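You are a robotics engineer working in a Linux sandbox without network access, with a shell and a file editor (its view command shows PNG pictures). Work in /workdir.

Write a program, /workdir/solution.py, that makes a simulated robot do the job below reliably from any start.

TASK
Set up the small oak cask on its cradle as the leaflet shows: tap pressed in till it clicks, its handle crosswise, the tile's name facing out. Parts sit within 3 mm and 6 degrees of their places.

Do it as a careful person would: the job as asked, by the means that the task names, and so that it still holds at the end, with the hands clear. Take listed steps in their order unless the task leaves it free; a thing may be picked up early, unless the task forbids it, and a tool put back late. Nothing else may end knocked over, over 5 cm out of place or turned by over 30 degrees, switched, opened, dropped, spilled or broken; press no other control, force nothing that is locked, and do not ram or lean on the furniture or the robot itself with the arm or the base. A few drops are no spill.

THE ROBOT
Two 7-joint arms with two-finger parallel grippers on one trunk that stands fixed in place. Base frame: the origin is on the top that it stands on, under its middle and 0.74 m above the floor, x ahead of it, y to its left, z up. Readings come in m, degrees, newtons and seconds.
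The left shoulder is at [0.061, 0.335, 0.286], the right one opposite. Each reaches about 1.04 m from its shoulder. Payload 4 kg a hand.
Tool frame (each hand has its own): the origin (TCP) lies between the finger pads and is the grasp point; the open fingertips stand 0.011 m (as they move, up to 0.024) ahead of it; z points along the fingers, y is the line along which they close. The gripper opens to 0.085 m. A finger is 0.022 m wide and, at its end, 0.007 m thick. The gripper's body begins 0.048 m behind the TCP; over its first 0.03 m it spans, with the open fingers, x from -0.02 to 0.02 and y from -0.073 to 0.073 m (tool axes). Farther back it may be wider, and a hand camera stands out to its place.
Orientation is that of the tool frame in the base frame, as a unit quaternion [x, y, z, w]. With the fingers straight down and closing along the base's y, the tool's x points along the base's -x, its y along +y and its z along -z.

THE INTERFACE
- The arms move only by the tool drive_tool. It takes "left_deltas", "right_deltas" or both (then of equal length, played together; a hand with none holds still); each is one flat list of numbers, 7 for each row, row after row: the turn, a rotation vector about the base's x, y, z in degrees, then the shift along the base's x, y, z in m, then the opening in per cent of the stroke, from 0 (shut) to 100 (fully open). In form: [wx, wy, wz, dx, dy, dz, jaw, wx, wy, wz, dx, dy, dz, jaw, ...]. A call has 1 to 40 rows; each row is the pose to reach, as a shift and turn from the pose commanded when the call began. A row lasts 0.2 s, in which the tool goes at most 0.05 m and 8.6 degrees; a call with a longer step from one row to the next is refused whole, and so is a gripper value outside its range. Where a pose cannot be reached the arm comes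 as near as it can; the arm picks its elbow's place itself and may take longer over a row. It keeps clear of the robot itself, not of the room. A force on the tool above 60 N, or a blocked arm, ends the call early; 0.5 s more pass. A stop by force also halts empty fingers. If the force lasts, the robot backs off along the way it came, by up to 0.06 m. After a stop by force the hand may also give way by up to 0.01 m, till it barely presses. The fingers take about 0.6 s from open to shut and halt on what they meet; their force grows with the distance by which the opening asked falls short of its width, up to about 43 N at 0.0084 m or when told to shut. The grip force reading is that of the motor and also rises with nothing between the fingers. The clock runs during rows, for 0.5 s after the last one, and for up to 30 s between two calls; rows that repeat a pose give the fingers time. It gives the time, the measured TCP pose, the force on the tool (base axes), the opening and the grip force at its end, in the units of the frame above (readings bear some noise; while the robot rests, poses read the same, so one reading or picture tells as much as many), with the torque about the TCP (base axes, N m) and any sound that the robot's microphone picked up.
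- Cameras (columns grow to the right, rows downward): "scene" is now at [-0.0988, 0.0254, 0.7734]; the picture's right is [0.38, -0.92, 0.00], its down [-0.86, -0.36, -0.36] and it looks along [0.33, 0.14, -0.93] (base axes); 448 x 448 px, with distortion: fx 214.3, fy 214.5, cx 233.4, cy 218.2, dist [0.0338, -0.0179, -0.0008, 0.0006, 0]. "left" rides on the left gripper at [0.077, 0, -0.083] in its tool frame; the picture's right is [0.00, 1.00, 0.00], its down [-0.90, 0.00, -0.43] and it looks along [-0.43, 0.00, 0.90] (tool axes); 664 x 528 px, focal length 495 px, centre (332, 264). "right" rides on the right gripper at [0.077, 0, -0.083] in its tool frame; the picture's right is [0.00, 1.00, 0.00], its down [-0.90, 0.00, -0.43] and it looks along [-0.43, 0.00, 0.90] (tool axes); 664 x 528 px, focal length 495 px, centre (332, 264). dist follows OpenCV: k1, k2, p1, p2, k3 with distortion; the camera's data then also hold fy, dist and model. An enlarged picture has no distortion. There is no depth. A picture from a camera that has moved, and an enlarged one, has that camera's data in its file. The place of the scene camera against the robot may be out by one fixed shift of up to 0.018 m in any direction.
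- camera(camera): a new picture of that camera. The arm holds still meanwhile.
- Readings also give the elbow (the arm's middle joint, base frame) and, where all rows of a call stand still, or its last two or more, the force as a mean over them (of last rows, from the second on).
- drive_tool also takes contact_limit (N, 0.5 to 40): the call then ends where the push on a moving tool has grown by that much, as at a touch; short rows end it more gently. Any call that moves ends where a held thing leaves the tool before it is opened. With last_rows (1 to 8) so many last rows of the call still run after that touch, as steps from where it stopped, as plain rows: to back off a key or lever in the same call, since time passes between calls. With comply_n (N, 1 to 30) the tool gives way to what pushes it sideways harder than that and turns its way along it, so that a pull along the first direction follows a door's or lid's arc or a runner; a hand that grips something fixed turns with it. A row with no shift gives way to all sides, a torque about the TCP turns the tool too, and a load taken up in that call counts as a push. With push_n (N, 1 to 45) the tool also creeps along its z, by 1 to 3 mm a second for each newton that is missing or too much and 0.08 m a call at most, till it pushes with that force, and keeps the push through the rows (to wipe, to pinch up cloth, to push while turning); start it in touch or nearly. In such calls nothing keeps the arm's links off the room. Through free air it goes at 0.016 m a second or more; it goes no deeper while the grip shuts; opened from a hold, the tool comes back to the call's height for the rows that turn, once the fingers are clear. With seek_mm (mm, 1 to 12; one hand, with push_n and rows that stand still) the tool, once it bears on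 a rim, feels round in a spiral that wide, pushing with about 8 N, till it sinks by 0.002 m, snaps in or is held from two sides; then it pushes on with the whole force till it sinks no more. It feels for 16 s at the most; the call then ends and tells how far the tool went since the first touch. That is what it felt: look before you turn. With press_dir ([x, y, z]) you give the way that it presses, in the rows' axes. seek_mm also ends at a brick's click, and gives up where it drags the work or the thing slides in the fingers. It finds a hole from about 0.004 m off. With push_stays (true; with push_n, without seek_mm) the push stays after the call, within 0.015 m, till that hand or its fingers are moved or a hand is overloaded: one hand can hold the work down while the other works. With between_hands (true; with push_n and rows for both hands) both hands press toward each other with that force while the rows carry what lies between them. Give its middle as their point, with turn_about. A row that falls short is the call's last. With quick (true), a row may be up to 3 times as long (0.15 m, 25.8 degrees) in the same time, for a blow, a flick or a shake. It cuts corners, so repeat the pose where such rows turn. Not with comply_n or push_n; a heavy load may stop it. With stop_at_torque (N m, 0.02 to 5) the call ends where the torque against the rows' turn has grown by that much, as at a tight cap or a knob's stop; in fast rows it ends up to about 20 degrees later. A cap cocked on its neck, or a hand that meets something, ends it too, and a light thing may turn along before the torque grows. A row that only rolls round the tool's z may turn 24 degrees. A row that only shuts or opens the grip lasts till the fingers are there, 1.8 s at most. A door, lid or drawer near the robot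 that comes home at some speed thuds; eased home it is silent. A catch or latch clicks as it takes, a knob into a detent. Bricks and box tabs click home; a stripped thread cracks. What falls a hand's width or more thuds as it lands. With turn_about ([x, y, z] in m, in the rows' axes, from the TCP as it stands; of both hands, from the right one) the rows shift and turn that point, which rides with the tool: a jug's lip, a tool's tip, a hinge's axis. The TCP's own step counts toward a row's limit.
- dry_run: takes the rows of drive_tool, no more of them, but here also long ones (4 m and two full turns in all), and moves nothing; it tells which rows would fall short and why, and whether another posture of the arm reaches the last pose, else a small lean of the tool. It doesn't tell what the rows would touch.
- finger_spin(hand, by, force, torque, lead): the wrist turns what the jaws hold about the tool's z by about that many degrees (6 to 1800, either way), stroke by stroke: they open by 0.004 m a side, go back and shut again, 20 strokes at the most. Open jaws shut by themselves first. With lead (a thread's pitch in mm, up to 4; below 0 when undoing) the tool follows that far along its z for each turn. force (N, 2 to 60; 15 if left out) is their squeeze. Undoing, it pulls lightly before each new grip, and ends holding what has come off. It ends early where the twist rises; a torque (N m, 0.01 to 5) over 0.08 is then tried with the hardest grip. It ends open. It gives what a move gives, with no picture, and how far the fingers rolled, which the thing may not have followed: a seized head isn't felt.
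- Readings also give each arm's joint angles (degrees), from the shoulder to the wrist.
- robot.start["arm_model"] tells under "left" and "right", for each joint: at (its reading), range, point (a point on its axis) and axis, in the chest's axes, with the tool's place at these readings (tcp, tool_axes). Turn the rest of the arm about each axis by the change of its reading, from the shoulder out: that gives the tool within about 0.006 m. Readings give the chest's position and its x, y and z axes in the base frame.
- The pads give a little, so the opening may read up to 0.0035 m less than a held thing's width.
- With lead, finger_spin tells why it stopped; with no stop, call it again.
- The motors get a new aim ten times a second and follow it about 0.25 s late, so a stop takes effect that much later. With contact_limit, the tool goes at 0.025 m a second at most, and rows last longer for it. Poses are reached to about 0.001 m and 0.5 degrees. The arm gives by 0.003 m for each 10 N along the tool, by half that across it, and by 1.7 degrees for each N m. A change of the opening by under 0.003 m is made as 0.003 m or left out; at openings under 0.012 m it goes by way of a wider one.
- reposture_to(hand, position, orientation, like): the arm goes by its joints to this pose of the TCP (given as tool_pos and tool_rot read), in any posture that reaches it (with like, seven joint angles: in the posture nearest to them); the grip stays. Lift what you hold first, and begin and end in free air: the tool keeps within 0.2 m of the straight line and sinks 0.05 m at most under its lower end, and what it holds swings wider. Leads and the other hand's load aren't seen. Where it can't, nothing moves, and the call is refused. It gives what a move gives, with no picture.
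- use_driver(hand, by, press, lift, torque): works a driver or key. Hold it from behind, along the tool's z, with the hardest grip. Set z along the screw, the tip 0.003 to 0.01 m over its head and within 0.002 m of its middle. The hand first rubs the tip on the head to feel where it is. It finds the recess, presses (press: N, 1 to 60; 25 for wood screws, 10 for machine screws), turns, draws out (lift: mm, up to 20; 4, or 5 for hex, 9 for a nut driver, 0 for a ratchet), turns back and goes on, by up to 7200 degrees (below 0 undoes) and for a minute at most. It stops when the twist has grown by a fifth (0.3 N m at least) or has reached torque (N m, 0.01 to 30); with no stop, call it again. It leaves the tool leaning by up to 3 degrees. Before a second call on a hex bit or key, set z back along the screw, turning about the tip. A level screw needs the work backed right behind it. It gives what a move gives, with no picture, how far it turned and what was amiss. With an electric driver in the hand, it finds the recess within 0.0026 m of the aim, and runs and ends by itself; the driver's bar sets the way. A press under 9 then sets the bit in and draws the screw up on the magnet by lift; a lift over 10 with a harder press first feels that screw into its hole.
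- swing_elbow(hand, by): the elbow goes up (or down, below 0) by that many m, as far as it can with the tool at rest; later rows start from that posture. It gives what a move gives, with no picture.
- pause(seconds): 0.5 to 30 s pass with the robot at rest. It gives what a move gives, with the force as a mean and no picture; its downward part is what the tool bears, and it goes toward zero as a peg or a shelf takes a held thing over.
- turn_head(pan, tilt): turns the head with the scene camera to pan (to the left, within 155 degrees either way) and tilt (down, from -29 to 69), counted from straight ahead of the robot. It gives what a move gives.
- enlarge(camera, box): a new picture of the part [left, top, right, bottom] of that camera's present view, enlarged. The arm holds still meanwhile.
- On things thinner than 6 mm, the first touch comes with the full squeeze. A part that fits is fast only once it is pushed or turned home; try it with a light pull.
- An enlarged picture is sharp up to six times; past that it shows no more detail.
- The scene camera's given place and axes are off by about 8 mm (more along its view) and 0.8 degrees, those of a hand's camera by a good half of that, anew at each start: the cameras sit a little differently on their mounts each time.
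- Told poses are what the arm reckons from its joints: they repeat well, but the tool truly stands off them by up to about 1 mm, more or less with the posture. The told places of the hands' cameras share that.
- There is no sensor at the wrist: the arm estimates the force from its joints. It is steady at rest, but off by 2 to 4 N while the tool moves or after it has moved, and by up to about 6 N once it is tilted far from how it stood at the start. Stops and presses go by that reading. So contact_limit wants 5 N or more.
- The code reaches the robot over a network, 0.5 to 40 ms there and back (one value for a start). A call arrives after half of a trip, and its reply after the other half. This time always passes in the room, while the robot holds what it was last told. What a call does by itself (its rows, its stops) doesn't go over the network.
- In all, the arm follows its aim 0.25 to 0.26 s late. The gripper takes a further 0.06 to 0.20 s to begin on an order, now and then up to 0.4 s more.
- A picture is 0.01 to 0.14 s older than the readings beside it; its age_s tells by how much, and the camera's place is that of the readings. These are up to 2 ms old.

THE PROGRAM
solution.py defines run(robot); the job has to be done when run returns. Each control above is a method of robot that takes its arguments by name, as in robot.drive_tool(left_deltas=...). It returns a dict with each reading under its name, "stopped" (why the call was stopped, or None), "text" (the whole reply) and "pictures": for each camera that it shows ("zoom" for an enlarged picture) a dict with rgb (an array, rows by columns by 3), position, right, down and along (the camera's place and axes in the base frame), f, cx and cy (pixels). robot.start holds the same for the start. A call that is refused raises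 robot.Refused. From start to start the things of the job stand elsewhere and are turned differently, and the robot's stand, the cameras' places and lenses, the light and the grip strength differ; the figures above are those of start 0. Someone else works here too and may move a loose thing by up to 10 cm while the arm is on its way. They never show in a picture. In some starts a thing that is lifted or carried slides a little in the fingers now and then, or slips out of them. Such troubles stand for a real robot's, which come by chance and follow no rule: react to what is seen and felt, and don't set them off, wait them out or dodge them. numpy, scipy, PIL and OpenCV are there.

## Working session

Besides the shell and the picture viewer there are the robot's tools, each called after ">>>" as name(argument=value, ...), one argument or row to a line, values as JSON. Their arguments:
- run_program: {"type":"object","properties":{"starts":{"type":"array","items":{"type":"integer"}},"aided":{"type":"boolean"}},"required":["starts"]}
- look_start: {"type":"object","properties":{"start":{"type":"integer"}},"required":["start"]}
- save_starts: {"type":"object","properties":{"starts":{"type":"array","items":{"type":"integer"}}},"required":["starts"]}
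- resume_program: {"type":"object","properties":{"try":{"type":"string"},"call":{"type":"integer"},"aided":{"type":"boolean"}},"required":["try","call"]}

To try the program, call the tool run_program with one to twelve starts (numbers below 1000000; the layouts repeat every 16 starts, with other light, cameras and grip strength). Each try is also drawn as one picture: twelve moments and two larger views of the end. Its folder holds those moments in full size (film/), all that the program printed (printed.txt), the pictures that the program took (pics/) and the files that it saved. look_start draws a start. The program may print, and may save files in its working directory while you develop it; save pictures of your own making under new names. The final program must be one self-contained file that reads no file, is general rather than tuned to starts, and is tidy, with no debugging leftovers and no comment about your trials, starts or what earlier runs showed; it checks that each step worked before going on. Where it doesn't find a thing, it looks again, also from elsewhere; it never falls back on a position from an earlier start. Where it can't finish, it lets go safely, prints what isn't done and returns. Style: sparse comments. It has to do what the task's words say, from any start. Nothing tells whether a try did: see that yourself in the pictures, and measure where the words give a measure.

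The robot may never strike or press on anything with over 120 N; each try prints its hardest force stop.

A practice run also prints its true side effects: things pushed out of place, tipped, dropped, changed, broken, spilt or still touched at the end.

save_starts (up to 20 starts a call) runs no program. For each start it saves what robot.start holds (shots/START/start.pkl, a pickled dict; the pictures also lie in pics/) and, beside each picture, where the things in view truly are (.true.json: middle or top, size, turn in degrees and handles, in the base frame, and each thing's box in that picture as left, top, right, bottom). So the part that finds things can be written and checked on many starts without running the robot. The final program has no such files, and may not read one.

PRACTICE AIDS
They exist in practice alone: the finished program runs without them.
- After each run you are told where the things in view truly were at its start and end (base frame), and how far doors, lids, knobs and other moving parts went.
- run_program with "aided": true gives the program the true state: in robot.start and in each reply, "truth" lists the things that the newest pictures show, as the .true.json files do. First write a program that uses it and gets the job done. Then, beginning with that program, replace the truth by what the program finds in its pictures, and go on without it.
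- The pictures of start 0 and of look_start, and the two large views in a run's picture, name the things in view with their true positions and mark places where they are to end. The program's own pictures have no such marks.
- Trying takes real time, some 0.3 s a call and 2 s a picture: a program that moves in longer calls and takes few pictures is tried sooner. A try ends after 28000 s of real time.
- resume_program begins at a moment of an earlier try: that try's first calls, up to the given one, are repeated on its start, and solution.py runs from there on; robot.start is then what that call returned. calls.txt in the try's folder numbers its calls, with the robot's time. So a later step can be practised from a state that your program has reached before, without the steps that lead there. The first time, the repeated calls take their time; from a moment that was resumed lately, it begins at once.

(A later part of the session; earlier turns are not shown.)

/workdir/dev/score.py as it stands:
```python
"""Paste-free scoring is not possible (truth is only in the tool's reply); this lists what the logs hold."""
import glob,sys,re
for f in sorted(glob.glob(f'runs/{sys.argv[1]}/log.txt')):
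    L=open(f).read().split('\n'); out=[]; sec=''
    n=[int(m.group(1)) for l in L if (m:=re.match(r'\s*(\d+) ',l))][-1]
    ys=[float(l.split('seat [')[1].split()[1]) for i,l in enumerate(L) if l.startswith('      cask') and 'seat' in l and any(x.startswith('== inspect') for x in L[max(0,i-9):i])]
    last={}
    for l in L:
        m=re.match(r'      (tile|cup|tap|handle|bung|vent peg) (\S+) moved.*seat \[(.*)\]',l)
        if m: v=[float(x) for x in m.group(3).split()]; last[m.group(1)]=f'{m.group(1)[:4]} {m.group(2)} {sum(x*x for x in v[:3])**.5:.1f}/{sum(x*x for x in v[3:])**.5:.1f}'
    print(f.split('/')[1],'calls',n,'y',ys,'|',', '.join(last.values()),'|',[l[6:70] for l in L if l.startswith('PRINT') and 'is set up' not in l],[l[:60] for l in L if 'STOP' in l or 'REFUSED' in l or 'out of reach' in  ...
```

>>> run_program(
  starts=[128,129,130,131,132,133,134,135,136,137,138,139],
)

```text
start 128: the program ran to its end; ended at 443 s after 231 calls; force stops 0; side effects: none; picture: runs/036_start128/film.png
truly, at the start (base frame, m): cask cradle middle [0.256, 0.153, 0.042], turned 90.0 degrees; name tile middle [0.155, -0.102, 0.034], turned 103.0 degrees; drip cup middle [0.268, -0.156, 0.015], turned 95.0 degrees; small oak cask middle [0.086, 0.16, 0.074], turned 174.0 degrees; tap handle middle [0.243, 0.448, 0.032], turned 107.0 degrees; cask bung middle [0.226, 0.5, 0.031], turned 107.0 degrees; wooden tap middle [0.268, 0.369, 0.028], turned -163.0 degrees; tile holder middle [0.148, -0.072, 0.012], turned 103.0 degrees; tap holder middle [0.249, 0.429, 0.012], turned 107.0 degrees; cask chock middle [0.086, 0.16, 0.02], turned 84.0 degrees
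truly, at the end (base frame, m): cask cradle middle [0.257, 0.152, 0.042], turned 90.0 degrees; name tile middle [0.324, 0.12, 0.034], turned 90.0 degrees; drip cup middle [0.235, 0.235, 0.027], turned 91.0 degrees; small oak cask middle [0.236, 0.12, 0.118], turned -180.0 degrees; tap handle middle [0.235, 0.236, 0.108], turned 86.0 degrees; cask bung middle [0.236, 0.12, 0.181], turned 121.0 degrees; vent peg middle [0.236, 0.122, 0.2], turned 89.0 degrees; wooden tap middle [0.236, 0.209, 0.084], turned -180.0 degrees; tap holder middle [0.248, 0.429, 0.012], turned 107.0 degrees; tile holder middle [0.148, -0.072, 0.012], turned 103.0 degrees
The cask is set up.

start 129: the program ran to its end; ended at 419 s after 218 calls; force stops 0; side effects: none; picture: runs/036_start129/film.png
truly, at the start (base frame, m): cask cradle middle [0.356, 0.202, 0.042], turned 90.0 degrees; name tile middle [0.147, -0.108, 0.034], turned 58.0 degrees; drip cup middle [0.377, -0.094, 0.015], turned 62.0 degrees; small oak cask middle [0.159, 0.125, 0.074], turned -167.0 degrees; tap handle middle [0.324, 0.578, 0.032], turned 110.0 degrees; wooden tap middle [0.352, 0.5, 0.028], turned -160.0 degrees; tap holder middle [0.33, 0.559, 0.012], turned 110.0 degrees; cask chock middle [0.159, 0.125, 0.02], turned 103.0 degrees; tile holder middle [0.163, -0.083, 0.012], turned 58.0 degrees
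truly, at the end (base frame, m): cask cradle middle [0.356, 0.202, 0.042], turned 90.0 degrees; name tile middle [0.424, 0.17, 0.034], turned 90.0 degrees; drip cup middle [0.336, 0.287, 0.027], turned 61.0 degrees; small oak cask middle [0.335, 0.17, 0.118], turned -180.0 degrees; tap handle middle [0.336, 0.286, 0.108], turned 90.0 degrees; cask bung middle [0.336, 0.17, 0.181], turned 120.0 degrees; vent peg middle [0.335, 0.17, 0.2], turned 9.0 degrees; wooden tap middle [0.335, 0.258, 0.084], turned -180.0 degrees; tap holder middle [0.33, 0.559, 0.012], turned 110.0 degrees; tile holder middle [0.163, -0.083, 0.012], turned 58.0 degrees
The cask is set up.

start 130: the program ran to its end; ended at 458 s after 226 calls; force stops 0; side effects: none; picture: runs/036_start130/film.png
truly, at the start (base frame, m): cask cradle middle [0.356, 0.202, 0.042], turned 90.0 degrees; name tile middle [0.161, -0.066, 0.034], turned 127.0 degrees; drip cup middle [0.385, 0.01, 0.015], turned 82.0 degrees; small oak cask middle [0.132, 0.156, 0.074], turned -147.0 degrees; tap handle middle [0.267, 0.537, 0.032], turned 111.0 degrees; cask bung middle [0.247, 0.588, 0.031], turned 111.0 degrees; wooden tap middle [0.297, 0.46, 0.028], turned -159.0 degrees; tap holder middle [0.274, 0.518, 0.012], turned 111.0 degrees; tile holder middle [0.142, -0.042, 0.012], turned 127.0 degrees; cask chock middle [0.132, 0.156, 0.02], turned 123.0 degrees
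truly, at the end (base frame, m): cask cradle middle [0.357, 0.202, 0.042], turned 90.0 degrees; name tile middle [0.424, 0.169, 0.034], turned 90.0 degrees; drip cup middle [0.337, 0.286, 0.027], turned 79.0 degrees; small oak cask middle [0.336, 0.171, 0.118], turned -180.0 degrees; tap handle middle [0.336, 0.286, 0.109], turned 94.0 degrees; cask bung middle [0.336, 0.17, 0.181], turned 120.0 degrees; vent peg middle [0.336, 0.171, 0.199], turned 121.0 degrees; wooden tap middle [0.336, 0.259, 0.084], turned -180.0 degrees; tap holder middle [0.274, 0.518, 0.012], turned 111.0 degrees; tile holder middle [0.142, -0.042, 0.012], turned 127.0 degrees
Trying again: the cup is not where it was expected.
The cask is set up.

start 131: the program ran to its end; ended at 475 s after 221 calls; force stops 0; side effects: none; picture: runs/036_start131/film.png
truly, at the start (base frame, m): cask cradle middle [0.356, 0.202, 0.042], turned 90.0 degrees; name tile middle [0.201, -0.064, 0.034], turned 73.0 degrees; drip cup middle [0.34, -0.105, 0.015], turned 111.0 degrees; small oak cask middle [0.164, 0.154, 0.074], turned -173.0 degrees; tap handle middle [0.196, 0.491, 0.032], turned 96.0 degrees; cask bung middle [0.19, 0.546, 0.031], turned 96.0 degrees; vent peg middle [0.223, 0.008, 0.033], turned 73.0 degrees; wooden tap middle [0.204, 0.409, 0.028], turned -174.0 degrees; tap holder middle [0.198, 0.472, 0.012], turned 96.0 degrees; tile holder middle [0.21, -0.035, 0.012], turned 73.0 degrees; cask chock middle [0.164, 0.154, 0.02], turned 97.0 degrees
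truly, at the end (base frame, m): cask cradle middle [0.357, 0.202, 0.042], turned 90.0 degrees; name tile middle [0.424, 0.17, 0.034], turned 90.0 degrees; drip cup middle [0.336, 0.286, 0.027], turned 114.0 degrees; small oak cask middle [0.336, 0.167, 0.118], turned -180.0 degrees; tap handle middle [0.336, 0.283, 0.106], turned 90.0 degrees; cask bung middle [0.336, 0.168, 0.182], turned 90.0 degrees; wooden tap middle [0.335, 0.255, 0.083], turned -180.0 degrees; tap holder middle [0.197, 0.471, 0.012], turned 95.0 degrees; tile holder middle [0.21, -0.035, 0.012], turned 73.0 degrees
Trying again: the bung does not sit right.
Trying again: the cask is not where it was expected.
Gave up, since lost the cask. Not done: the bung, the vent peg, the last check.

start 132: the program ran to its end; ended at 433 s after 218 calls; force stops 0; side effects: none; picture: runs/036_start132/film.png
truly, at the start (base frame, m): cask cradle middle [0.306, 0.203, 0.042], turned 90.0 degrees; name tile middle [0.15, -0.124, 0.034], turned 76.0 degrees; drip cup middle [0.272, -0.001, 0.015], turned 127.0 degrees; small oak cask middle [0.094, 0.163, 0.074], turned -166.0 degrees; tap handle middle [0.283, 0.478, 0.032], turned 107.0 degrees; cask bung middle [0.267, 0.531, 0.031], turned 107.0 degrees; wooden tap middle [0.307, 0.399, 0.028], turned -163.0 degrees; tap holder middle [0.289, 0.459, 0.012], turned 107.0 degrees; tile holder middle [0.157, -0.095, 0.012], turned 76.0 degrees; cask chock middle [0.094, 0.163, 0.02], turned 104.0 degrees
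truly, at the end (base frame, m): cask cradle middle [0.307, 0.203, 0.042], turned 90.0 degrees; name tile middle [0.374, 0.171, 0.034], turned 89.0 degrees; drip cup middle [0.286, 0.288, 0.027], turned 130.0 degrees; small oak cask middle [0.286, 0.171, 0.118], turned 180.0 degrees; tap handle middle [0.285, 0.287, 0.108], turned 90.0 degrees; cask bung middle [0.286, 0.171, 0.181], turned 120.0 degrees; vent peg middle [0.286, 0.171, 0.199], turned 87.0 degrees; wooden tap middle [0.286, 0.259, 0.084], turned 180.0 degrees; tap holder middle [0.289, 0.459, 0.012], turned 107.0 degrees; tile holder middle [0.158, -0.095, 0.012], turned 75.0 degrees
The cask is set up.

start 133: the program ran to its end; ended at 444 s after 221 calls; force stops 0; side effects: none; picture: runs/036_start133/film.png
truly, at the start (base frame, m): cask cradle middle [0.306, 0.152, 0.042], turned 90.0 degrees; name tile middle [0.198, -0.109, 0.034], turned 101.0 degrees; drip cup middle [0.315, -0.133, 0.015], turned 68.0 degrees; small oak cask middle [0.111, 0.157, 0.074], turned 177.0 degrees; tap handle middle [0.253, 0.436, 0.032], turned 119.0 degrees; cask bung middle [0.226, 0.484, 0.031], turned 119.0 degrees; vent peg middle [0.184, -0.035, 0.033], turned 101.0 degrees; wooden tap middle [0.293, 0.363, 0.028], turned -151.0 degrees; tile holder middle [0.192, -0.079, 0.012], turned 101.0 degrees; tap holder middle [0.262, 0.418, 0.012], turned 119.0 degrees
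truly, at the end (base frame, m): cask cradle middle [0.307, 0.152, 0.042], turned 90.0 degrees; name tile middle [0.375, 0.12, 0.034], turned 90.0 degrees; drip cup middle [0.286, 0.236, 0.027], turned 69.0 degrees; small oak cask middle [0.286, 0.119, 0.118], turned -180.0 degrees; tap handle middle [0.285, 0.235, 0.107], turned 90.0 degrees; cask bung middle [0.286, 0.119, 0.181], turned 120.0 degrees; vent peg middle [0.286, 0.121, 0.2], turned 58.0 degrees; wooden tap middle [0.286, 0.207, 0.084], turned -180.0 degrees; tap holder middle [0.262, 0.417, 0.012], turned 118.0 degrees; tile holder middle [0.192, -0.079, 0.012], turned 101.0 degrees
The cask is set up.

start 134: the program ran to its end; ended at 457 s after 235 calls; force stops 0; side effects: none; picture: runs/036_start134/film.png
truly, at the start (base frame, m): cask cradle middle [0.306, 0.153, 0.042], turned 90.0 degrees; name tile middle [0.142, -0.14, 0.034], turned 114.0 degrees; drip cup middle [0.332, -0.048, 0.015], turned 128.0 degrees; small oak cask middle [0.095, 0.15, 0.074], turned -175.0 degrees; tap handle middle [0.257, 0.454, 0.032], turned 61.0 degrees; cask bung middle [0.283, 0.502, 0.031], turned 61.0 degrees; vent peg middle [0.111, -0.072, 0.033], turned 114.0 degrees; wooden tap middle [0.217, 0.382, 0.028], turned 151.0 degrees; tile holder middle [0.13, -0.113, 0.012], turned 114.0 degrees; tap holder middle [0.247, 0.437, 0.012], turned 61.0 degrees; cask chock middle [0.095, 0.15, 0.02], turned 95.0 degrees
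truly, at the end (base frame, m): cask cradle middle [0.307, 0.152, 0.042], turned 90.0 degrees; name tile middle [0.374, 0.12, 0.034], turned 90.0 degrees; drip cup middle [0.286, 0.236, 0.027], turned 131.0 degrees; small oak cask middle [0.286, 0.12, 0.118], turned -180.0 degrees; tap handle middle [0.286, 0.236, 0.108], turned 89.0 degrees; cask bung middle [0.286, 0.12, 0.181], turned 60.0 degrees; vent peg middle [0.286, 0.121, 0.199], turned 120.0 degrees; wooden tap middle [0.285, 0.209, 0.084], turned -180.0 degrees; tap holder middle [0.247, 0.437, 0.012], turned 61.0 degrees; tile holder middle [0.13, -0.113, 0.012], turned 114.0 degrees
Trying again: the cup is not where it was expected.
The cask is set up.

start 135: the program ran to its end; ended at 320 s after 149 calls; force stops 1, the hardest at 70 N; side effects: none; picture: runs/036_start135/film.png
truly, at the start (base frame, m): cask cradle middle [0.256, 0.202, 0.042], turned 90.0 degrees; name tile middle [0.167, -0.083, 0.034], turned 88.0 degrees; drip cup middle [0.304, -0.044, 0.015], turned 69.0 degrees; small oak cask middle [0.053, 0.16, 0.074], turned -159.0 degrees; tap handle middle [0.198, 0.466, 0.032], turned 127.0 degrees; cask bung middle [0.165, 0.51, 0.031], turned 127.0 degrees; vent peg middle [0.169, -0.008, 0.033], turned 88.0 degrees; wooden tap middle [0.248, 0.4, 0.028], turned -143.0 degrees; tile holder middle [0.168, -0.053, 0.012], turned 88.0 degrees; tap holder middle [0.21, 0.45, 0.012], turned 127.0 degrees; cask chock middle [0.053, 0.16, 0.02], turned 111.0 degrees
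truly, at the end (base frame, m): cask cradle middle [0.256, 0.202, 0.042], turned 90.0 degrees; name tile middle [0.324, 0.17, 0.034], turned 90.0 degrees; drip cup middle [0.235, 0.287, 0.027], turned 70.0 degrees; small oak cask middle [0.235, 0.169, 0.118], turned 180.0 degrees; tap handle middle [0.2, 0.465, 0.032], turned 127.0 degrees; cask bung middle [0.168, 0.51, 0.031], turned 126.0 degrees; wooden tap middle [0.235, 0.258, 0.084], turned 180.0 degrees; tap holder middle [0.211, 0.449, 0.012], turned 125.0 degrees; tile holder middle [0.168, -0.053, 0.012], turned 88.0 degrees
Trying again: the left hand was stopped on its way.
Gave up, since the left hand was stopped on its way. Not done: the handle, centring the cask, the bung, the vent peg, the last check.

start 136: the program ran to its end; ended at 469 s after 232 calls; force stops 0; side effects: none; picture: runs/036_start136/film.png
truly, at the start (base frame, m): cask cradle middle [0.256, 0.102, 0.042], turned 90.0 degrees; name tile middle [0.128, -0.191, 0.034], turned 74.0 degrees; drip cup middle [0.297, -0.136, 0.015], turned 106.0 degrees; small oak cask middle [0.061, 0.172, 0.074], turned -158.0 degrees; tap handle middle [0.274, 0.403, 0.032], turned 128.0 degrees; cask bung middle [0.241, 0.447, 0.031], turned 128.0 degrees; vent peg middle [0.149, -0.119, 0.033], turned 74.0 degrees; wooden tap middle [0.325, 0.338, 0.028], turned -142.0 degrees; tap holder middle [0.286, 0.387, 0.012], turned 128.0 degrees; tile holder middle [0.137, -0.162, 0.012], turned 74.0 degrees
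truly, at the end (base frame, m): cask cradle middle [0.256, 0.102, 0.042], turned 90.0 degrees; name tile middle [0.324, 0.07, 0.034], turned 90.0 degrees; drip cup middle [0.236, 0.186, 0.027], turned 106.0 degrees; small oak cask middle [0.235, 0.071, 0.118], turned 180.0 degrees; tap handle middle [0.236, 0.187, 0.109], turned -90.0 degrees; cask bung middle [0.236, 0.07, 0.181], turned 120.0 degrees; vent peg middle [0.237, 0.071, 0.2], turned 60.0 degrees; wooden tap middle [0.235, 0.16, 0.085], turned 180.0 degrees; tap holder middle [0.286, 0.387, 0.012], turned 127.0 degrees; tile holder middle [0.137, -0.162, 0.012], turned 74.0 degrees
Trying again: the cask is not where it was expected.
The cask is set up.

start 137: the program ran to its end; ended at 470 s after 232 calls; force stops 0; side effects: none; picture: runs/036_start137/film.png
truly, at the start (base frame, m): cask cradle middle [0.306, 0.152, 0.042], turned 90.0 degrees; name tile middle [0.113, -0.098, 0.034], turned 86.0 degrees; drip cup middle [0.36, -0.033, 0.015], turned 127.0 degrees; small oak cask middle [0.078, 0.157, 0.074], turned -178.0 degrees; tap handle middle [0.3, 0.492, 0.032], turned 115.0 degrees; vent peg middle [0.119, -0.024, 0.033], turned 86.0 degrees; wooden tap middle [0.334, 0.417, 0.028], turned -155.0 degrees; tap holder middle [0.308, 0.474, 0.012], turned 115.0 degrees; tile holder middle [0.115, -0.069, 0.012], turned 86.0 degrees
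truly, at the end (base frame, m): cask cradle middle [0.306, 0.153, 0.042], turned 90.0 degrees; name tile middle [0.373, 0.12, 0.034], turned 91.0 degrees; drip cup middle [0.285, 0.237, 0.027], turned 129.0 degrees; small oak cask middle [0.285, 0.121, 0.118], turned 180.0 degrees; tap handle middle [0.285, 0.237, 0.108], turned 90.0 degrees; cask bung middle [0.285, 0.12, 0.181], turned 121.0 degrees; vent peg middle [0.285, 0.12, 0.199], turned 90.0 degrees; wooden tap middle [0.285, 0.209, 0.084], turned 180.0 degrees; tap holder middle [0.308, 0.474, 0.012], turned 115.0 degrees; tile holder middle [0.115, -0.069, 0.012], turned 86.0 degrees
Trying again: the vent peg is not where it was expected.
The cask is set up.

start 138: the program ran to its end; ended at 438 s after 219 calls; force stops 0; side effects: none; picture: runs/036_start138/film.png
truly, at the start (base frame, m): cask cradle middle [0.306, 0.152, 0.042], turned 90.0 degrees; drip cup middle [0.351, -0.119, 0.015], turned 103.0 degrees; small oak cask middle [0.103, 0.151, 0.074], turned -163.0 degrees; tap handle middle [0.262, 0.435, 0.032], turned 125.0 degrees; cask bung middle [0.231, 0.48, 0.031], turned 125.0 degrees; wooden tap middle [0.309, 0.366, 0.028], turned -145.0 degrees; tap holder middle [0.273, 0.418, 0.012], turned 125.0 degrees; tile holder middle [0.137, -0.145, 0.012], turned 110.0 degrees; cask chock middle [0.103, 0.151, 0.02], turned 107.0 degrees
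truly, at the end (base frame, m): cask cradle middle [0.306, 0.154, 0.042], turned 90.0 degrees; name tile middle [0.374, 0.122, 0.034], turned 90.0 degrees; drip cup middle [0.286, 0.238, 0.027], turned 105.0 degrees; small oak cask middle [0.286, 0.122, 0.118], turned -180.0 degrees; tap handle middle [0.285, 0.238, 0.108], turned 89.0 degrees; cask bung middle [0.286, 0.122, 0.181], turned 120.0 degrees; vent peg middle [0.287, 0.123, 0.2], turned 90.0 degrees; wooden tap middle [0.285, 0.211, 0.084], turned -180.0 degrees; tap holder middle [0.274, 0.417, 0.012], turned 124.0 degrees; tile holder middle [0.137, -0.145, 0.012], turned 110.0 degrees
The cask is set up.

start 139: the program ran to its end; ended at 446 s after 225 calls; force stops 0; side effects: none; picture: runs/036_start139/film.png
truly, at the start (base frame, m): cask cradle middle [0.306, 0.253, 0.042], turned 90.0 degrees; name tile middle [0.136, -0.074, 0.034], turned 96.0 degrees; drip cup middle [0.24, -0.05, 0.015], turned 96.0 degrees; small oak cask middle [0.135, 0.167, 0.074], turned 174.0 degrees; tap handle middle [0.267, 0.602, 0.032], turned 109.0 degrees; vent peg middle [0.129, 0.001, 0.033], turned 96.0 degrees; wooden tap middle [0.294, 0.524, 0.028], turned -161.0 degrees; tap holder middle [0.274, 0.583, 0.012], turned 109.0 degrees; tile holder middle [0.133, -0.044, 0.012], turned 96.0 degrees; cask chock middle [0.135, 0.167, 0.02], turned 84.0 degrees
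truly, at the end (base frame, m): cask cradle middle [0.305, 0.251, 0.042], turned 90.0 degrees; name tile middle [0.372, 0.218, 0.034], turned 89.0 degrees; drip cup middle [0.284, 0.335, 0.027], turned 98.0 degrees; small oak cask middle [0.285, 0.218, 0.118], turned -180.0 degrees; tap handle middle [0.283, 0.334, 0.108], turned 91.0 degrees; cask bung middle [0.285, 0.218, 0.181], turned 120.0 degrees; vent peg middle [0.285, 0.218, 0.199], turned 90.0 degrees; wooden tap middle [0.285, 0.306, 0.084], turned -180.0 degrees; tap holder middle [0.273, 0.583, 0.012], turned 109.0 degrees; tile holder middle [0.133, -0.044, 0.012], turned 96.0 degrees
The cask is set up.
```

```bash
cd /workdir && ls && wc -l src/*.py && python3 dev/score.py '036*'
```

```text
dev
pics
runs
shots
solution.py
src
start0
  108 src/00_geom.py
  107 src/10_shape.py
  120 src/20_parts.py
  208 src/30_fit.py
  112 src/35_find.py
   80 src/40_arm.py
  133 src/45_hand.py
  156 src/50_bench.py
  336 src/60_job.py
  147 src/65_cask.py
  105 src/70_run.py
 1612 total
036_start128 calls 231 y [1.05] | tile 0.75 0.1/0.4, cup 0.95 0.8/0.2, tap 0.90 0.7/1.9, hand 0.85 0.7/3.5, bung 0.89 0.2/2.6, vent 0.91 0.4/1.2 | [] ['  161 drive r [235.9  76.8 184.7] F [-0.6, 0.3, -0.1] [-0.3,', '  162 drive r [235.8  76.8 209. ] F [-0.6, 0.3, 0.0] [0.3, -']
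036_start129 calls 218 y [0.15] | tile 0.85 0.2/0.2, cup 0.93 0.6/0.3, tap 0.81 0.3/1.1, hand 0.76 0.3/1.2, bung 0.80 0.1/0.6, vent 0.76 0.2/0.5 | [] ['  147 drive r [333.8 129.  187.1] F [0.0, -0.5, -0.5] [-1.2,', '  148 drive r [333.7 128.6 196.6] F [0.0, -0.5, -0.5] [-0.5,']
036_start130 calls 226 y [1.28] | tile 0.72 0.4/0.8, cup 0.89 0.5/0.4, tap 0.87 0.7/2.7, hand 0.88 0.6/2.3, bung 0.73 0.2/0.2, vent 0.83 0.2/0.3 | ['Trying again: the cup is not where it was expected.'] ['  156 drive r [336.4 128.7 187.2] F [1.2, -0.2, -1.7] [-2.0,']
036_start131 calls 221 y [] | tile 0.98 2.0/1.0, cup 0.93 0.9/0.3, tap 0.79 0.3/0.6, hand 0.92 1.2/0.9, bung 0.87 1.6/6.1 | ['Trying again: the bung does not sit right.', 'Trying again: the cask is not where it was expected.', 'Gave up, since lost the cask. Not done: the bung, the vent peg, '] ['  150 drive r [334.2 129.1 186.1] F [0.0, -1.6, -0.6] [-0.9,']
036_start132 calls 218 y [0.13] | tile 0.76 0.1/0.6, cup 0.95 0.7/0.4, tap 0.92 0.5/2.0, hand 0.89 0.4/1.5, bung 0.84 0.2/0.6, vent 0.80 0.2/0.1 | [] ['  148 drive r [284.2 131.5 187.1] F [-0.6, 0.6, 0.5] [-1.4, ']
036_start133 calls 221 y [-0.48] | tile 0.78 0.3/0.6, cup 0.93 0.5/0.5, tap 0.96 0.6/2.1, hand 0.84 0.2/1.2, bung 0.86 0.1/2.5, vent 0.91 0.4/1.3 | [] ['  150 drive r [284.6  79.3 187.6] F [-1.9, -1.4, 0.1] [0.3, ']
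036_start134 calls 235 y [0.71] | tile 0.78 0.3/0.7, cup 0.97 0.7/0.3, tap 0.91 0.4/1.3, hand 0.95 0.7/1.6, bung 0.86 0.1/0.9, vent 0.83 0.2/0.3 | ['Trying again: the cup is not where it was expected.'] ['  164 drive r [284.8  78.3 186.2] F [0.4, 0.3, -0.6] [1.2, -']
036_start135 calls 146 y [] | tile 0.98 0.6/0.4, cup 0.93 0.4/0.3, tap 0.81 0.4/0.2, hand 0.96 1.1/0.6 | ['Trying again: the left hand was stopped on its way.', 'Gave up, since the left hand was stopped on its way. Not done: t'] ['REFUSED reposture_to left it found no way there; nothing mov', '  132 drive l [241.2 283.2 163.1] F [1.0, -1.4, 1.2] [0.7, 0', '  133 drive l [240.3 285.8 175.2] F [2.6, -1.6, 0.3] [0.5, -', 'REFUSED reposture_to left it found no way there; nothing mov']
036_start136 calls 232 y [1.52] | tile 0.69 0.1/0.7, cup 0.92 0.6/0.3, tap 0.80 0.4/0.6, hand 0.88 0.3/1.7, bung 0.86 0.5/0.3, vent 0.83 0.3/0.7 | ['Trying again: the cask is not where it was expected.'] ['  160 drive r [233.2  28.1 186.2] F [-0.5, -1.2, -0.3] [-1.1']
036_start137 calls 232 y [0.73] | tile 0.75 0.4/0.9, cup 0.95 0.8/0.4, tap 0.92 0.4/1.6, hand 0.88 0.3/1.0, bung 0.83 0.3/0.7, vent 0.81 0.3/0.3 | ['Trying again: the vent peg is not where it was expected.'] ['  146 drive r [282.2  78.3 187.4] F [0.4, 0.0, 0.8] [-3.6, -', '  147 drive r [282.9  78.4 185.5] F [0.5, 0.1, 0.9] [0.5, 0.']
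036_start138 calls 219 y [1.24] | tile 0.76 0.4/0.7, cup 0.97 0.7/0.4, tap 0.88 0.5/1.6, hand 0.92 0.4/2.0, bung 0.88 0.2/2.1, vent 0.89 0.3/1.1 | [] ['  147 drive r [284.6  79.6 184.5] F [0.6, -0.6, -0.9] [-1.2,', '  149 drive r [284.1  80.1 219.2] F [0.7, -0.5, -0.8] [0.0, ']
036_start139 calls 225 y [-0.01] | tile 0.95 0.4/1.1, cup 0.94 0.5/0.2, tap 0.81 0.3/2.3, hand 0.82 0.7/2.0, bung 0.86 0.3/0.4, vent 0.85 0.3/0.6 | [] ['  155 drive r [283.4 179.9 188.2] F [2.4, 2.4, -0.8] [-0.4, ']
```

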